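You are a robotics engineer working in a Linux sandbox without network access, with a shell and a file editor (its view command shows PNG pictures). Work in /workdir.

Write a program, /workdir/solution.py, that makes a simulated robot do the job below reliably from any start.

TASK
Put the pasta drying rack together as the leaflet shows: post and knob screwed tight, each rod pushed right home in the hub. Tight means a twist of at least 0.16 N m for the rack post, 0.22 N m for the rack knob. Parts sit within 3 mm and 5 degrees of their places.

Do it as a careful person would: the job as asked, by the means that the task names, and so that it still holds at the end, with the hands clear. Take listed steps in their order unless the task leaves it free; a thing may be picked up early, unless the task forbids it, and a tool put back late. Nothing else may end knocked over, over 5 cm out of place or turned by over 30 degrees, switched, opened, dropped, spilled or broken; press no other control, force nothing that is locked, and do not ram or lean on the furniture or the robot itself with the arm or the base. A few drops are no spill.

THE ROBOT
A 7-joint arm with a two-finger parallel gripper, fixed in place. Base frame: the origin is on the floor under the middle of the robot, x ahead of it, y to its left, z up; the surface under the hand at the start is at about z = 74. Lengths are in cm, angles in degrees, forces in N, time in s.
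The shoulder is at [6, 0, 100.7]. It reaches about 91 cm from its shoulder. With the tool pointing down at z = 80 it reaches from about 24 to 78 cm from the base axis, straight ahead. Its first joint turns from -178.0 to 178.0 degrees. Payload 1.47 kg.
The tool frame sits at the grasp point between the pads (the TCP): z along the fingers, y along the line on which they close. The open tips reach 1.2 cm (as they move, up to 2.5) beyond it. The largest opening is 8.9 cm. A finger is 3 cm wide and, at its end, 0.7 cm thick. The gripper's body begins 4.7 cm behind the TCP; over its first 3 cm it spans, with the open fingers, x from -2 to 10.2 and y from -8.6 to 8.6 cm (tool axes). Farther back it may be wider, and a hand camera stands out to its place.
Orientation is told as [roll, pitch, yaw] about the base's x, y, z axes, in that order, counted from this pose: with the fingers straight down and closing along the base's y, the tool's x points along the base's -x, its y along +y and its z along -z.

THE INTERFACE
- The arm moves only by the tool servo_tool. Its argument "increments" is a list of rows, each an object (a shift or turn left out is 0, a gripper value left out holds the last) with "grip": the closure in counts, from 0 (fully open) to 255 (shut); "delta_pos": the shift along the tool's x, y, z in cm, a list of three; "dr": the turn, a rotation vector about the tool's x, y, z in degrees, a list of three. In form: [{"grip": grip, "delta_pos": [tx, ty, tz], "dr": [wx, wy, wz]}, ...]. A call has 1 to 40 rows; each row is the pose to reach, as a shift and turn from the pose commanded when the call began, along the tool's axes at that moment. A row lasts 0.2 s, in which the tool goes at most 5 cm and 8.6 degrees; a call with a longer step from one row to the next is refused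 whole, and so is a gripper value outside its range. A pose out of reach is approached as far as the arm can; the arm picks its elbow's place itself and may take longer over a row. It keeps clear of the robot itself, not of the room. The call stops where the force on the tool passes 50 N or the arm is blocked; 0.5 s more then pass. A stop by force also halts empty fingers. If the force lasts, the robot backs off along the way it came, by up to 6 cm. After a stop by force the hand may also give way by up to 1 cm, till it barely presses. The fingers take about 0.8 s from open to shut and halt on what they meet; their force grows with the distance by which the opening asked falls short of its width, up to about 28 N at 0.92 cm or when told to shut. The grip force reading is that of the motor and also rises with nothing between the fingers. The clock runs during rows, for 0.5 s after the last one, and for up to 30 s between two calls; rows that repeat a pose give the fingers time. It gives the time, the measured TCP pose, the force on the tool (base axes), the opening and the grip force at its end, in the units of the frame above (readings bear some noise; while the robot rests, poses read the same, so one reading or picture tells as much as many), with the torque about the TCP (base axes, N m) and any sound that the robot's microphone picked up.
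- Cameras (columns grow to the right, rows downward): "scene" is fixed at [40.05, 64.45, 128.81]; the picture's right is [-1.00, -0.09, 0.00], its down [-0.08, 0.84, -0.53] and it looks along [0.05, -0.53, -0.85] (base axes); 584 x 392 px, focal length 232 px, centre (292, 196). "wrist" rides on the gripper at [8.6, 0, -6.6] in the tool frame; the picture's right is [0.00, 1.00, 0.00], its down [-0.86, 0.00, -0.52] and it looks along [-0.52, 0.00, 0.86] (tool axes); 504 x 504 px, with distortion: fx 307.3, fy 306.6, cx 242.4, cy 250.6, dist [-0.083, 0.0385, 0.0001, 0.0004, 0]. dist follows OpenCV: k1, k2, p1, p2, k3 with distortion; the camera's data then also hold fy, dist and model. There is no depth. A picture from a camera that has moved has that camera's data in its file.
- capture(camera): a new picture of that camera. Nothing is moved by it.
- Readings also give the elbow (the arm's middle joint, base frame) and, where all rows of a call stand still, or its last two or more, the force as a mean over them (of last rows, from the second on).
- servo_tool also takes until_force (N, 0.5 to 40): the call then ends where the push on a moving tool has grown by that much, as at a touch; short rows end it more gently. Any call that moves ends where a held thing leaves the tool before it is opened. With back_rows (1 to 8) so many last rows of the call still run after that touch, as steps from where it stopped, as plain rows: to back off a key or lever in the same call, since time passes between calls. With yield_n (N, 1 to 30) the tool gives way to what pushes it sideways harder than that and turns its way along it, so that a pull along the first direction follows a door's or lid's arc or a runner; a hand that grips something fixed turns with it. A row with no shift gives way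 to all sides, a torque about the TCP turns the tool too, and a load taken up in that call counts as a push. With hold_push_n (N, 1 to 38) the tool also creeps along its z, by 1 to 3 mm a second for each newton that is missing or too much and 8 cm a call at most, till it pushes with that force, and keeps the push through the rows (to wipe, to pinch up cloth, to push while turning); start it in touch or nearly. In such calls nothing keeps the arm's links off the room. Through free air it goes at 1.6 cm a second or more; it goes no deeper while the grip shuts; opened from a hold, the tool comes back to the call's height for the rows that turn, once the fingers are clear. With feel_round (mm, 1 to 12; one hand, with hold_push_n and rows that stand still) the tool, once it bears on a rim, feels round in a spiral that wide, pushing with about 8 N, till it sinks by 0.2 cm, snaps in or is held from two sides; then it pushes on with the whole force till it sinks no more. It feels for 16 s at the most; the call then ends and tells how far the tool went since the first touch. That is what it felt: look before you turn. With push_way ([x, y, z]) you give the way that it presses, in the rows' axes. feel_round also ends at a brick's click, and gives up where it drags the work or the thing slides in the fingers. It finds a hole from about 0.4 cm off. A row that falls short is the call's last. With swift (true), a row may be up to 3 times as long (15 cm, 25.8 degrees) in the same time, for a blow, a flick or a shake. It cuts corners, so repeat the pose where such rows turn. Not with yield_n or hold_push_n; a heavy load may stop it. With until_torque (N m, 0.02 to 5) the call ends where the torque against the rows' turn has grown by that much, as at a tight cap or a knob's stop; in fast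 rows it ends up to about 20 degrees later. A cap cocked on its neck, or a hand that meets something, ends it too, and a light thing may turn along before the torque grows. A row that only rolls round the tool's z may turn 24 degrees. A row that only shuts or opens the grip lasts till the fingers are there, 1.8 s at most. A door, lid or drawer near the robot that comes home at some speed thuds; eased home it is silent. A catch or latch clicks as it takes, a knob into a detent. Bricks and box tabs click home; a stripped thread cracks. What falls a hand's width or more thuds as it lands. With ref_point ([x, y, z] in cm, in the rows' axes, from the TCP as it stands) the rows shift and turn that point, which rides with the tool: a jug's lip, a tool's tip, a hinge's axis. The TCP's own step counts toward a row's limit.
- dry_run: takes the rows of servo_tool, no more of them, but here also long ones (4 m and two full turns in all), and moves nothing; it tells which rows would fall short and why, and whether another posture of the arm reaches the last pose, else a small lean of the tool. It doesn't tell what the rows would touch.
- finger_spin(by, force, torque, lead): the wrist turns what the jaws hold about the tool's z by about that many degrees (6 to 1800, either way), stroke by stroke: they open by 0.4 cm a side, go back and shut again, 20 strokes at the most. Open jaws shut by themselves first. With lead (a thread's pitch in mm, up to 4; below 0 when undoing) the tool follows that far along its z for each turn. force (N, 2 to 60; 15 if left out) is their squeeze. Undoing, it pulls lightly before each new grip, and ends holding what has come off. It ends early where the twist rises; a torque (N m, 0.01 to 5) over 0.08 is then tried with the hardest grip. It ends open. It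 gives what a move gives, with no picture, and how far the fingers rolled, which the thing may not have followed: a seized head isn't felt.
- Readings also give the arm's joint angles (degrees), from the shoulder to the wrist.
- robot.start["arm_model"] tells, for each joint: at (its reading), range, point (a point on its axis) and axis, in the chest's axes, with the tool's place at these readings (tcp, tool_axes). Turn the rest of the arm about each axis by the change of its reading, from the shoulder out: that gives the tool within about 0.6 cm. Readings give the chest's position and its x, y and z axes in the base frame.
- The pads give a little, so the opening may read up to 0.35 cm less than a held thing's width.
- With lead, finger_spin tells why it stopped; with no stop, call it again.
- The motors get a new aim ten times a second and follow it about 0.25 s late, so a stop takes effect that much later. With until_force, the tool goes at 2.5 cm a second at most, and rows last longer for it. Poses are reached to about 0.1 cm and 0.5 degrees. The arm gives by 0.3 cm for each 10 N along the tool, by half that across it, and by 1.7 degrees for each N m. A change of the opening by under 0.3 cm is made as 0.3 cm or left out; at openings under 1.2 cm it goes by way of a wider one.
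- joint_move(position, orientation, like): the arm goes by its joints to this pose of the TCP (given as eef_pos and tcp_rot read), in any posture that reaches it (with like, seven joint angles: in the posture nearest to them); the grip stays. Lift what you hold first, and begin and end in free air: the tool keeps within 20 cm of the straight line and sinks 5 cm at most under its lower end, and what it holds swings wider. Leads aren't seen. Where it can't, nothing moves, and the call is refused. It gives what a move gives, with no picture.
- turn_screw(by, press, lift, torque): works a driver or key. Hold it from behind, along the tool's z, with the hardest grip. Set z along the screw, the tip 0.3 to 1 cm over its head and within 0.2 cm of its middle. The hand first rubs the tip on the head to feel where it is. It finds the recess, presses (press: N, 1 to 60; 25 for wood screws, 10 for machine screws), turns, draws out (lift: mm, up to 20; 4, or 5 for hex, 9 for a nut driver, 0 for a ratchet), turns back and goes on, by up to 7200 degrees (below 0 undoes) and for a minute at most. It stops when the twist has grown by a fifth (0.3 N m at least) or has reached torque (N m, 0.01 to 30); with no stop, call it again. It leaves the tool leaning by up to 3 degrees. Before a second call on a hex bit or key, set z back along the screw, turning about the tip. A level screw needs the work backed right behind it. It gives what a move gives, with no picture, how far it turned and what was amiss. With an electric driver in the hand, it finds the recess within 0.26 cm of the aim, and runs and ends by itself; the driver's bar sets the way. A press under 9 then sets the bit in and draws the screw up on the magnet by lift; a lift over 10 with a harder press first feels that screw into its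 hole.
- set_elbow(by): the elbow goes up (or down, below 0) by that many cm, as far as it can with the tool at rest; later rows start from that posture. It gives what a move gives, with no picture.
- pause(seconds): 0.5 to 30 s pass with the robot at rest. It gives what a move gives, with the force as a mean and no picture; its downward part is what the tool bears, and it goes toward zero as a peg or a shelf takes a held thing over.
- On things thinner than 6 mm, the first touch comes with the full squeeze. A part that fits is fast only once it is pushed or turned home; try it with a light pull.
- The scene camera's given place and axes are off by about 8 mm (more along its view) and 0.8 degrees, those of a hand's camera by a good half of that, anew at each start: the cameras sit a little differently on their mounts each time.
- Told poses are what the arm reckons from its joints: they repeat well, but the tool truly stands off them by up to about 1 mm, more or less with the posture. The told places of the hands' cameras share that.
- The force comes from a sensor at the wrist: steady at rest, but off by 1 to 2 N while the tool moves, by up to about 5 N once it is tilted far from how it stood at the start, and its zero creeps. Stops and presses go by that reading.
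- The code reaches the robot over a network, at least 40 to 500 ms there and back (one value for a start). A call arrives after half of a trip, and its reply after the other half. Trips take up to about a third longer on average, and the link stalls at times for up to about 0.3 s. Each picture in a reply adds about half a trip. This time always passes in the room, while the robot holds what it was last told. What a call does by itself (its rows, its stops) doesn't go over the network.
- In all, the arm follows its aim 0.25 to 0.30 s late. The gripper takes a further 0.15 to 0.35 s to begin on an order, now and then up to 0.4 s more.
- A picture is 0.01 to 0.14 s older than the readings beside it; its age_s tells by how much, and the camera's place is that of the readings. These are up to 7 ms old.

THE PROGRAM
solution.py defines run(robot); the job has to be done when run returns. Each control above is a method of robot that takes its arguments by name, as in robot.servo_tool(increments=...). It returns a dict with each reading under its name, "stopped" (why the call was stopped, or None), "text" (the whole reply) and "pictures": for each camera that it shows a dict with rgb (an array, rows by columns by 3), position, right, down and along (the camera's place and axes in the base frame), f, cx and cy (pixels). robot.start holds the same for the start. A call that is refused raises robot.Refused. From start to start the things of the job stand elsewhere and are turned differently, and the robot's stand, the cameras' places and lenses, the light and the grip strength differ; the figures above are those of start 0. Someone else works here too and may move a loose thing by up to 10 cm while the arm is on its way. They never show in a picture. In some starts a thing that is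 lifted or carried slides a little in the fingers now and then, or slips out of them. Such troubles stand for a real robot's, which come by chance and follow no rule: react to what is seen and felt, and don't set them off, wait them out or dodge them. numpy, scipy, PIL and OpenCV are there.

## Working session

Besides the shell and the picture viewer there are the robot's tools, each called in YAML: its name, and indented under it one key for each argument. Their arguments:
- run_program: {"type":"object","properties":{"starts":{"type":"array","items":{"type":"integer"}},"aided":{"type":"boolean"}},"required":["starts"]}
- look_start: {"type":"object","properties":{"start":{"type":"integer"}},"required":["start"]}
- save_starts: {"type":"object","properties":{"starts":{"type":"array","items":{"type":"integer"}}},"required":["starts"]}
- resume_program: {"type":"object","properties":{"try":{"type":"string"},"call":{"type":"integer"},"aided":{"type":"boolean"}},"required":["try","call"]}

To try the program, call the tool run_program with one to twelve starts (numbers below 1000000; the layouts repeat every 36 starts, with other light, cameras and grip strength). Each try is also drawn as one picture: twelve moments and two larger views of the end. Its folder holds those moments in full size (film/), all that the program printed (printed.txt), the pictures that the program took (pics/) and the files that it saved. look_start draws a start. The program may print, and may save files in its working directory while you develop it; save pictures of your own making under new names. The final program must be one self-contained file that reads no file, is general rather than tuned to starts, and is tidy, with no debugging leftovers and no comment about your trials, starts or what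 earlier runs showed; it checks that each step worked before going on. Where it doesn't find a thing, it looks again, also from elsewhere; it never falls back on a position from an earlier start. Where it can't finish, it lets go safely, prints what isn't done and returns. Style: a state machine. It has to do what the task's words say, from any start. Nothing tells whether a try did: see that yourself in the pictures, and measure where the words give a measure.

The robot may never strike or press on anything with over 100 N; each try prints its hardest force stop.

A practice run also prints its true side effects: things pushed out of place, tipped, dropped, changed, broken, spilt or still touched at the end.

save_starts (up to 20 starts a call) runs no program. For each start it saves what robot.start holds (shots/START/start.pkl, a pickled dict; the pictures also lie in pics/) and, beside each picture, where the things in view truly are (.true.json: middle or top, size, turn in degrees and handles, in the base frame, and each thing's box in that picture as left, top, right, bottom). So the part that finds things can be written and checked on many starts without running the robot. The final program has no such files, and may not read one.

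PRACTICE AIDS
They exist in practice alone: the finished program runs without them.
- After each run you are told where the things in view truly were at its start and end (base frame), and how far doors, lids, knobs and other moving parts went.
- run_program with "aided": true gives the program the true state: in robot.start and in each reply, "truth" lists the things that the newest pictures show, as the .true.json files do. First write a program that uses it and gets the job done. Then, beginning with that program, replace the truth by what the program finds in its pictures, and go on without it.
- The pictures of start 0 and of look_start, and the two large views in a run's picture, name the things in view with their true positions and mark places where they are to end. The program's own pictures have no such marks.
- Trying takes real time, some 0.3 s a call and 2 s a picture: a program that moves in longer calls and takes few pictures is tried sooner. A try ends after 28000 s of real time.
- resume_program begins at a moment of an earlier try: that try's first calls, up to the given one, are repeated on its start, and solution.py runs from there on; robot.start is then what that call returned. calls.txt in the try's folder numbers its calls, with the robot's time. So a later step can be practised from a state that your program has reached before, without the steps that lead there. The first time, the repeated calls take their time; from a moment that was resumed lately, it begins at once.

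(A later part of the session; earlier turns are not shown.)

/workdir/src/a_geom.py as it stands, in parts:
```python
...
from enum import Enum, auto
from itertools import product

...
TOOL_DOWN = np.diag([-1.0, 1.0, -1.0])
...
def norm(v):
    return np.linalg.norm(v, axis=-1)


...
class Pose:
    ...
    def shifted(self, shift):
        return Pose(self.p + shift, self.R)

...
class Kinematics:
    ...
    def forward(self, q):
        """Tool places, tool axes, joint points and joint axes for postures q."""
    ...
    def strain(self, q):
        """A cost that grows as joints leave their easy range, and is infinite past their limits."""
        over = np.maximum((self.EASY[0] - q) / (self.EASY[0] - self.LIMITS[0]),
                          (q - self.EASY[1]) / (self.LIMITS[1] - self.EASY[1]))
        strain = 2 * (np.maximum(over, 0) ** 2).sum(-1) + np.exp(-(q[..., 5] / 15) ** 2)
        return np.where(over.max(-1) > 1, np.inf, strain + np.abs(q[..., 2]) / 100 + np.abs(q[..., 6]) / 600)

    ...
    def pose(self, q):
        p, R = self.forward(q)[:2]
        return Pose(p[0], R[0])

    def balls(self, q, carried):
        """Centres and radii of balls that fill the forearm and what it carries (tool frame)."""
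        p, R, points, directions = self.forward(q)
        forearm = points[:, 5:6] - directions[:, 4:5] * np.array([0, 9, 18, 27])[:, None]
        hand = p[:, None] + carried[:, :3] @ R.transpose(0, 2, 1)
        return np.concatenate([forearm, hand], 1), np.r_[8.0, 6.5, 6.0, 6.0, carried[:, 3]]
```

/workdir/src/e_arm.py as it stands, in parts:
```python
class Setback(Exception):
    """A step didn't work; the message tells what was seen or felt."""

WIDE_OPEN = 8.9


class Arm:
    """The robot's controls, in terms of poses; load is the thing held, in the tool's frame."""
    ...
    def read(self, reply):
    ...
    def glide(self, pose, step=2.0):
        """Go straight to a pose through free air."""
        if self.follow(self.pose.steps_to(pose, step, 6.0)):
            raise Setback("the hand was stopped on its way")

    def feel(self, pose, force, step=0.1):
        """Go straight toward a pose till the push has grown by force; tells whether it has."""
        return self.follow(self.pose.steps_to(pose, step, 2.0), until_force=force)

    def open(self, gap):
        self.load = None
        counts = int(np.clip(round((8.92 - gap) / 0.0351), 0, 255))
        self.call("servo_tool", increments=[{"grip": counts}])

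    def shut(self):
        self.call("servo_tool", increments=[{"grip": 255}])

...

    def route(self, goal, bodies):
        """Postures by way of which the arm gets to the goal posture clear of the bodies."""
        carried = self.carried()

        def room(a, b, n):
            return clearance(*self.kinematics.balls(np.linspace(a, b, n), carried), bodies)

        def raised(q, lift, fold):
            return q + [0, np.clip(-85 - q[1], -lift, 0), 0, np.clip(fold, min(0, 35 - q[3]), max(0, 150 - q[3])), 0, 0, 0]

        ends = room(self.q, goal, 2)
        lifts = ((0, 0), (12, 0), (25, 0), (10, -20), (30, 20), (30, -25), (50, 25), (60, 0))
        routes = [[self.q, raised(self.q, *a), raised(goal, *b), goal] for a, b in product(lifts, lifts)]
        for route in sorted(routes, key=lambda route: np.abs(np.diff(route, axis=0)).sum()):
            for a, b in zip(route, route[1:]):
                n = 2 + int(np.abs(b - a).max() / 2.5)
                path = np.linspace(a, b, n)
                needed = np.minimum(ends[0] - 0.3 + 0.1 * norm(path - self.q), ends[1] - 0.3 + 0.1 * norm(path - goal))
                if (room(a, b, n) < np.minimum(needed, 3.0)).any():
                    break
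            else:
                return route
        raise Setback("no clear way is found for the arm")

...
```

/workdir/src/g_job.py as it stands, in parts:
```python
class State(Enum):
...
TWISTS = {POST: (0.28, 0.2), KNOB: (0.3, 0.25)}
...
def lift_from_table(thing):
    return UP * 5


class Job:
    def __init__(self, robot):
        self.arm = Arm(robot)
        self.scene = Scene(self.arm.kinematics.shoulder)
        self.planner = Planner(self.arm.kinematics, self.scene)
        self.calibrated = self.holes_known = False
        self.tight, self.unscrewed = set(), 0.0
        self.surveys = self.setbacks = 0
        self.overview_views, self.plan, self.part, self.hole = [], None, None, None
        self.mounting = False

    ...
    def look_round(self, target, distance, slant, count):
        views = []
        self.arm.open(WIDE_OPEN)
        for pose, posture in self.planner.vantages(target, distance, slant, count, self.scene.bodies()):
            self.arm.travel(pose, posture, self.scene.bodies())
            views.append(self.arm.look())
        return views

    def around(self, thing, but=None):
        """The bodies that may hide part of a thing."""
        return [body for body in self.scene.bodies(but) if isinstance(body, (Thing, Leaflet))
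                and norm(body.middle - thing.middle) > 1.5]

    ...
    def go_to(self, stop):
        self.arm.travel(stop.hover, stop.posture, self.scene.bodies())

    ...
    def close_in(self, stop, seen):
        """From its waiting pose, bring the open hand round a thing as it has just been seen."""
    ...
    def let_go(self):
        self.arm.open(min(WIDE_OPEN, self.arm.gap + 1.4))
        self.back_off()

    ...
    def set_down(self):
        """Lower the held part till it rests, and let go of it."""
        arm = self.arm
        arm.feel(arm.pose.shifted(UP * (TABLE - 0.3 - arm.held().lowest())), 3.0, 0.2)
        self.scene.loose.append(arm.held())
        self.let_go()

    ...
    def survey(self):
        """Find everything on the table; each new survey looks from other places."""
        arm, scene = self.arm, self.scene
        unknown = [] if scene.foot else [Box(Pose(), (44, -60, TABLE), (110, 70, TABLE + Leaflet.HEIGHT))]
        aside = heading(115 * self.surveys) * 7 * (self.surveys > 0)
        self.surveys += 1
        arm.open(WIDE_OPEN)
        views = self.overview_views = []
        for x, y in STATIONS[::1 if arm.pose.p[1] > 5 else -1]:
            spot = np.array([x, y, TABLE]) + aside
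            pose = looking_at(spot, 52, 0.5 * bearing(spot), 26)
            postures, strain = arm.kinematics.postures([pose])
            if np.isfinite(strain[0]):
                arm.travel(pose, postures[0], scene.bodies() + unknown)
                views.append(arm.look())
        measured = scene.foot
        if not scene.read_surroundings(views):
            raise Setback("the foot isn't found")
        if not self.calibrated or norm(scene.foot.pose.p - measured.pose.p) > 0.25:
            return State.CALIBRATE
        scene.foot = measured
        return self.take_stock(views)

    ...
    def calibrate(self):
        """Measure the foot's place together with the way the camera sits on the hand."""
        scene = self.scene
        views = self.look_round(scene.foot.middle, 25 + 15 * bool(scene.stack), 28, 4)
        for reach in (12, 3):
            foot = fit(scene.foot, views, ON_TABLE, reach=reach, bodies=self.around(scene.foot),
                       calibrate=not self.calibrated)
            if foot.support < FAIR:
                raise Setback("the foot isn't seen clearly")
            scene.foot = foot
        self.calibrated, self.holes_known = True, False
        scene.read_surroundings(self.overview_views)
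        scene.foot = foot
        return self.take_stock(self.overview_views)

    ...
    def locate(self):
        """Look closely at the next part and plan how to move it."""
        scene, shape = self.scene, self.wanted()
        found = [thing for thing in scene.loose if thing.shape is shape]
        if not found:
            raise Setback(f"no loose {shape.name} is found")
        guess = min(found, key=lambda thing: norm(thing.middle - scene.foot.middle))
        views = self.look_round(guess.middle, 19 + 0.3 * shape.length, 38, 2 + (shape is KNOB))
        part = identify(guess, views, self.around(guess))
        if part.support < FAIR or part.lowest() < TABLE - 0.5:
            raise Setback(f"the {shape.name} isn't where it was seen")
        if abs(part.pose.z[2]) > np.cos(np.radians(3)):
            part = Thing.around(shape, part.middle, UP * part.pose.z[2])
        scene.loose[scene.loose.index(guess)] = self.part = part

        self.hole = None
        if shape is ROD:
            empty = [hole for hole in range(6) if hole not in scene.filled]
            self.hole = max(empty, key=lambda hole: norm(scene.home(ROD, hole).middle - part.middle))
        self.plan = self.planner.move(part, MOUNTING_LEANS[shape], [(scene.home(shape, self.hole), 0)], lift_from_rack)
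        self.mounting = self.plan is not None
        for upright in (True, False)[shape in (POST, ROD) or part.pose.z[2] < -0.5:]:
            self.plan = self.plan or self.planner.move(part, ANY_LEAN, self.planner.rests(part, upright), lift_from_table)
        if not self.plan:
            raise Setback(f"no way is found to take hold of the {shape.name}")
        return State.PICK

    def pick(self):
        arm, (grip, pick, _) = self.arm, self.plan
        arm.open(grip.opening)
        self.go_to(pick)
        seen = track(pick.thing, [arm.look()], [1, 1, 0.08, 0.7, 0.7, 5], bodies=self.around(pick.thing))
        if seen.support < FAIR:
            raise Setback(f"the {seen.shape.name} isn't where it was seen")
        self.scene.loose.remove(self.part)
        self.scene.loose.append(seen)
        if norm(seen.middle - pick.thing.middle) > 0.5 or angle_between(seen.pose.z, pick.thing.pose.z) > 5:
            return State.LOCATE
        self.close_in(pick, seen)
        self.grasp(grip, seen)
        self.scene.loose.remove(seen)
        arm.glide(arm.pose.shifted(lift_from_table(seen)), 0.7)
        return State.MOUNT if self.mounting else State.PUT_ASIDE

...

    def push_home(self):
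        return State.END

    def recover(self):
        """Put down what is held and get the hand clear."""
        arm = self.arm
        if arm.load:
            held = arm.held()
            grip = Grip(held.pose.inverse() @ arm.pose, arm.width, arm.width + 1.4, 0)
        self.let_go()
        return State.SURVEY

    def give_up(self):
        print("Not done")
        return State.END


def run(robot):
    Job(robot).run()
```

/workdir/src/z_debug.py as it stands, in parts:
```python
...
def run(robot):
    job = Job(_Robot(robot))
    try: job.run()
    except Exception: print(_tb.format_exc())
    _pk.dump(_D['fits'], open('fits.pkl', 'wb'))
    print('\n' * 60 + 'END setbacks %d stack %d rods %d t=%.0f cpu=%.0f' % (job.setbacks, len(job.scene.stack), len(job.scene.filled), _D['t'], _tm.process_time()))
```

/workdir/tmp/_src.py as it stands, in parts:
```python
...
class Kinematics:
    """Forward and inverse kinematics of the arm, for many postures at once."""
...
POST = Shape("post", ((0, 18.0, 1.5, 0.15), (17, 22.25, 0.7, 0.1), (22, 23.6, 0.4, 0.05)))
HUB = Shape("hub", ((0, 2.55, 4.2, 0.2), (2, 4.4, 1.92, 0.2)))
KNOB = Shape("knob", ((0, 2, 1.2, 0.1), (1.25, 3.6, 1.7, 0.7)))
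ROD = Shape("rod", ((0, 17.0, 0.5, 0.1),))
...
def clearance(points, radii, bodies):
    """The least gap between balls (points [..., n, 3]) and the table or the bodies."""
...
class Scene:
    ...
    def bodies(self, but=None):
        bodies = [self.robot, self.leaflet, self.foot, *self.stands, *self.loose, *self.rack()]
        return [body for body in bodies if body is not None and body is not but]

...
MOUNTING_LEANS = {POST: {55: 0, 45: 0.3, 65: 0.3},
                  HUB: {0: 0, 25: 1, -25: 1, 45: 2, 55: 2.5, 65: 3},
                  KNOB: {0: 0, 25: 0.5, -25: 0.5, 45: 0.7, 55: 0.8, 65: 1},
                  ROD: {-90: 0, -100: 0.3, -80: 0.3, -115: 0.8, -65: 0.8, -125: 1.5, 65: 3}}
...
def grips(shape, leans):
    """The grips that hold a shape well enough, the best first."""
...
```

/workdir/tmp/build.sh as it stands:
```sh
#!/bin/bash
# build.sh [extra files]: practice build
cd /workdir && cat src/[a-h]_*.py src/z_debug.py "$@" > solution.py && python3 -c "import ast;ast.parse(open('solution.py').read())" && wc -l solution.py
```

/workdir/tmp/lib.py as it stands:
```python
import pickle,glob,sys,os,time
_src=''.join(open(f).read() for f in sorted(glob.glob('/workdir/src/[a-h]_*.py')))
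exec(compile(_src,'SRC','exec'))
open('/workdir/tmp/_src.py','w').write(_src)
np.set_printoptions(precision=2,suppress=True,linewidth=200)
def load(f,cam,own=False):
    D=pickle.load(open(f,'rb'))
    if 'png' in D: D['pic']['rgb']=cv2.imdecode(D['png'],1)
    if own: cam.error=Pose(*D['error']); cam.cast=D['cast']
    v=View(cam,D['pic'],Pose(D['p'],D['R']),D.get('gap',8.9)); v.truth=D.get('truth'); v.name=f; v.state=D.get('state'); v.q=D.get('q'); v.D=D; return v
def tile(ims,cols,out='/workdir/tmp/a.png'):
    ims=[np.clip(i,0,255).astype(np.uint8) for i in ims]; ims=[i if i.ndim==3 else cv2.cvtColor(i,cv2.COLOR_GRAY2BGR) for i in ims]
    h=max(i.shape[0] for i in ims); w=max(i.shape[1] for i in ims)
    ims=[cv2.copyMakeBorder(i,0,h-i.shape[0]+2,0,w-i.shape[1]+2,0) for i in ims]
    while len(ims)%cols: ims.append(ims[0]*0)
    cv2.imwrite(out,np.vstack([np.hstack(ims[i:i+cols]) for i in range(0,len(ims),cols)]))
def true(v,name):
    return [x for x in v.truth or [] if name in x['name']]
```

```bash
cd /workdir; python3 - <<'EOF'
import re
def sub(f,a,b):
    s=open(f).read(); assert s.count(a)==1,(f,a,s.count(a)); open(f,'w').write(s.replace(a,b))
s=open('src/e_arm.py').read()
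i=s.index('    def route(self')
s=s[:i]+'''    def routes(self, goal, bodies):
        """Lists of postures that lead to the goal clear of the bodies, the most direct first."""
        carried = self.carried()

        def room(path):
            return clearance(*self.kinematics.balls(path, carried), bodies)

        def clear(a, b):
            path, ends = np.linspace(a, b, 2 + int(np.abs(b - a).max() / 2.5)), np.array([self.q, goal])
            needed = (room(ends) - 0.3 + 0.1 * norm(path[:, None] - ends)).min(1)
            return (room(path) > np.minimum(needed, 3.0)).all()

        def raised(q, lift, fold):
            fold = np.clip(fold, min(0, 35 - q[3]), max(0, 150 - q[3]))
            return q + [0, np.clip(-85 - q[1], -lift, 0), 0, fold, 0, 0, 0]

        for first, last in sorted(product(DETOURS, DETOURS), key=lambda pair: np.abs(pair).sum()):
            route = [self.q, raised(self.q, *first), raised(goal, *last), goal]
            if all(clear(a, b) for a, b in zip(route, route[1:])):
                yield [q for a, b in zip(route, route[1:]) if (a != b).any() for q in self.pieces(a, b)]

    def pieces(self, a, b):
        """Postures from a to b, so close that the tool goes nearly straight from each to the next."""
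        path = self.kinematics.forward(np.linspace(a, b, 9))[0]
        bulge, sag = norm(path - np.linspace(path[0], path[-1], 9)).max(), path[::8, 2].min() - path[:, 2].min()
        if bulge < 14 and sag < 3:
            return [b]
        return self.pieces(a, (a + b) / 2) + self.pieces((a + b) / 2, b)

    def travel(self, pose, posture, bodies):
        """Go by the joints to a pose in free air, on the first route that the arm accepts."""
        for route in islice(self.routes(posture, bodies), 8):
            for q in route:
                aim = pose if (q == posture).all() else self.kinematics.pose(q)
                angles = Rotation.from_matrix(aim.R @ TOOL_DOWN).as_euler("xyz", degrees=True)
                try:
                    reply = self.robot.joint_move(position=aim.p.tolist(), orientation=angles.tolist(), like=q.tolist())
                except self.robot.Refused:
                    break
                if self.read(reply)["stopped"]:
                    raise Setback("the arm was stopped on its way")
            else:
                return
        raise Setback("no clear way is found for the arm")
'''
s=s.replace('WIDE_OPEN = 8.9\n','''WIDE_OPEN = 8.9
# Turns of the shoulder and the elbow that raise the hand over what stands in its way.
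DETOURS = ((0, 0), (12, 0), (25, 0), (10, -20), (30, 20), (30, -25), (50, 25), (60, 0))
''')
open('src/e_arm.py','w').write(s)
sub('src/a_geom.py','from itertools import product','from itertools import islice, product')
sub('src/a_geom.py',"+ np.exp(-(q[..., 5] / 15) ** 2)","+ np.exp(-(np.maximum(q[..., 5], 0) / 15) ** 2)")
sub('src/g_job.py',"""        for upright in (True, False)[shape in (POST, ROD) or part.pose.z[2] < -0.5:]:
""","""        for upright in [False] if shape in (POST, ROD) or part.pose.z[2] < -0.5 else [True, False]:
""")
sub('src/g_job.py',"""        views = self.look_round(scene.foot.middle, 25 + 15 * bool(scene.stack), 28, 4)
""","""        views = self.look_round(scene.foot.middle, 22 + 18 * bool(scene.stack), 28, 4) + self.overview_views
""")
sub('src/g_job.py',"""        arm.glide(arm.pose.shifted(lift_from_table(seen)), 0.7)
""","""        self.source = arm.pose.shifted(lift_from_table(seen)), arm.q
        arm.glide(self.source[0], 0.7)
        self.source = arm.pose, arm.q
""")
s=open('src/g_job.py').read()
i=s.index('    def push_home(self')
s=s[:i]+'''    def push_home(self):
        """Take hold of a rod that stands out of its hole and push it right in."""
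        arm, rod, home = self.arm, self.part, self.scene.home(ROD, self.hole)
        stops = [(self.planner.stop(grip, [(rod, 0)], self.around(rod), limit=20), grip)
                 for grip in grips(ROD, MOUNTING_LEANS[ROD])[:40]]
        stop, grip = min(stops, key=lambda pair: pair[0].cost + pair[1].cost)
        if not np.isfinite(stop.cost):
            raise Setback("a rod that stands out is out of reach")
        arm.open(grip.opening)
        self.go_to(stop)
        self.close_in(stop, rod)
        arm.shut()
        arm.feel(arm.pose.shifted(rod.pose.z * ((home.pose.p - rod.pose.p) @ rod.pose.z - 0.4)), 3.5)
        self.let_go()
        self.setbacks += 1
        return State.INSPECT if self.setbacks < MOST_SETBACKS else State.GIVE_UP

    def recover(self):
        """Put what is held back where it was taken from, and get the hand clear."""
        arm = self.arm
        if arm.load:
            arm.travel(*self.source, self.scene.bodies())
            self.set_down()
        else:
            self.let_go()
        return State.SURVEY

    def give_up(self):
        """Tell what isn't done, set down what is held and get the hand clear."""
        scene = self.scene
        missing = [f"the {shape.name} isn't on the rack" for shape in (POST, HUB, KNOB) if shape not in scene.stack]
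        missing += [f"the {shape.name} isn't tight" for shape in TWISTS if shape not in self.tight]
        print("Not done:", ", ".join([*missing, f"{6 - len(scene.filled)} rods aren't in the hub"]))
        try:
            self.recover()
        except Setback:
            if self.arm.load:
                self.set_down()
        return State.END


def run(robot):
    Job(robot).run()
'''
s=s.replace("self.overview_views, self.plan, self.part, self.hole = [], None, None, None","self.overview_views = []\n        self.plan = self.part = self.hole = self.source = None")
open('src/g_job.py','w').write(s)
sub('src/z_debug.py',"print('\\n' * 60 + 'END","print(' ' * 3000 + '\\nEND")
EOF
cat > tmp/x.py <<'EOF'
MOST_SETBACKS = 3
EOF
tmp/build.sh tmp/x.py
```

```text
1532 solution.py
```

run_program:
  starts: [20,1]
  aided: true

```text
start 20: the program ran to its end; ended at 675 s after 234 calls; force stops 0; side effects: none; picture: runs/017_start20/film.png
truly, at the start (base frame, cm): marble foot middle [45.8, 11.7, 76.5], turned -160.0 degrees; rack hub middle [47.0, -16.8, 76.9], turned -108.0 degrees; drying rod middle [38.4, 54.0, 76.6], turned 102.0 degrees; drying rod middle [39.2, 50.1, 76.6], turned 102.0 degrees; drying rod middle [40.0, 46.2, 76.6], turned 102.0 degrees; drying rod middle [40.8, 42.3, 76.6], turned 102.0 degrees; drying rod middle [41.6, 38.4, 76.6], turned 102.0 degrees; drying rod middle [42.4, 34.4, 76.6], turned 102.0 degrees; rack post middle [58.0, -16.3, 76.2], turned 46.0 degrees; rack knob middle [39.7, -26.5, 76.7], turned 146.0 degrees; rod board middle [40.4, 44.3, 75.3], turned -78.0 degrees
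truly, at the end (base frame, cm): marble foot middle [45.8, 11.7, 76.5], turned -160.0 degrees; rack hub middle [45.8, 11.7, 97.8], turned 168.0 degrees; drying rod middle [38.4, 54.0, 76.6], turned 102.0 degrees; drying rod middle [39.2, 50.1, 76.6], turned 102.0 degrees; drying rod middle [40.0, 46.1, 76.6], turned 102.0 degrees; drying rod middle [40.8, 42.2, 76.6], turned 102.0 degrees; drying rod middle [41.7, 38.4, 76.6], turned 102.0 degrees; drying rod middle [48.9, 2.2, 96.6], turned 27.0 degrees; rack post middle [45.8, 11.7, 89.4], turned 76.0 degrees; rack knob middle [45.8, 11.7, 101.8], turned -172.0 degrees; rod board middle [40.4, 44.3, 75.3], turned -78.0 degrees
                                                                                                                                                                                                                                                                                                                                                                                                                                                                                                                                                                                                                                                                                                                                                                                                                                                                                                                                                                                                                                                                                                                                                                                                                                                                                                                                                                                                                                                                                                                                                                                                                                                                                                                                                                             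                                                                                                                                                                                                                                                                                                                                                                                                                                                                                                                                                                                                                                                                                                                                                                           
END setbacks 3 stack 3 rods 1 t=675 cpu=17

start 1: the program ran to its end; ended at 317 s after 108 calls; force stops 0; side effects: none; picture: runs/017_start1/film.png
truly, at the start (base frame, cm): marble foot middle [44.7, 4.0, 76.5], turned -46.0 degrees; rack hub middle [48.3, -16.4, 77.1], turned 66.0 degrees; drying rod middle [51.3, 45.4, 76.6], turned 58.0 degrees; drying rod middle [49.2, 42.0, 76.6], turned 58.0 degrees; drying rod middle [47.0, 38.7, 76.6], turned 58.0 degrees; drying rod middle [44.9, 35.3, 76.6], turned 58.0 degrees; drying rod middle [42.8, 31.9, 76.6], turned 58.0 degrees; drying rod middle [40.6, 28.5, 76.6], turned 58.0 degrees; rack post middle [65.4, -8.6, 75.5], turned -46.0 degrees; rack knob middle [35.3, -18.9, 76.7], turned -29.0 degrees; hub board middle [48.0, -20.0, 75.9], turned -90.0 degrees
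truly, at the end (base frame, cm): marble foot middle [44.7, 4.0, 76.5], turned -47.0 degrees; rack hub middle [44.9, -20.3, 77.1], turned 70.0 degrees; drying rod middle [51.3, 45.4, 76.6], turned 58.0 degrees; drying rod middle [49.2, 42.0, 76.6], turned 58.0 degrees; drying rod middle [47.0, 38.7, 76.6], turned 58.0 degrees; drying rod middle [44.9, 35.3, 76.6], turned 58.0 degrees; drying rod middle [42.8, 31.9, 76.6], turned 58.0 degrees; drying rod middle [40.6, 28.5, 76.6], turned 58.0 degrees; rack post middle [44.7, 4.0, 89.4], turned -85.0 degrees; rack knob middle [35.3, -18.9, 76.7], turned -29.0 degrees; hub board middle [48.0, -20.0, 75.9], turned -90.0 degrees
                                                                                                                                                                                                                                                                                                                                                                                                                                                                                                                                                                                                                                                                                                                                                                                                                                                                                                                                                                                                                                                                                                                                                                                                                                                                                                                                                                                                                                                                                                                                                                                                                                                                                                                                                                                   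                                                                                                                                                                                                                                                                                                                                                                                                                                                                                                                                                                                                                                                                                                                                                                     
END setbacks 3 stack 1 rods 0 t=316 cpu=17
```

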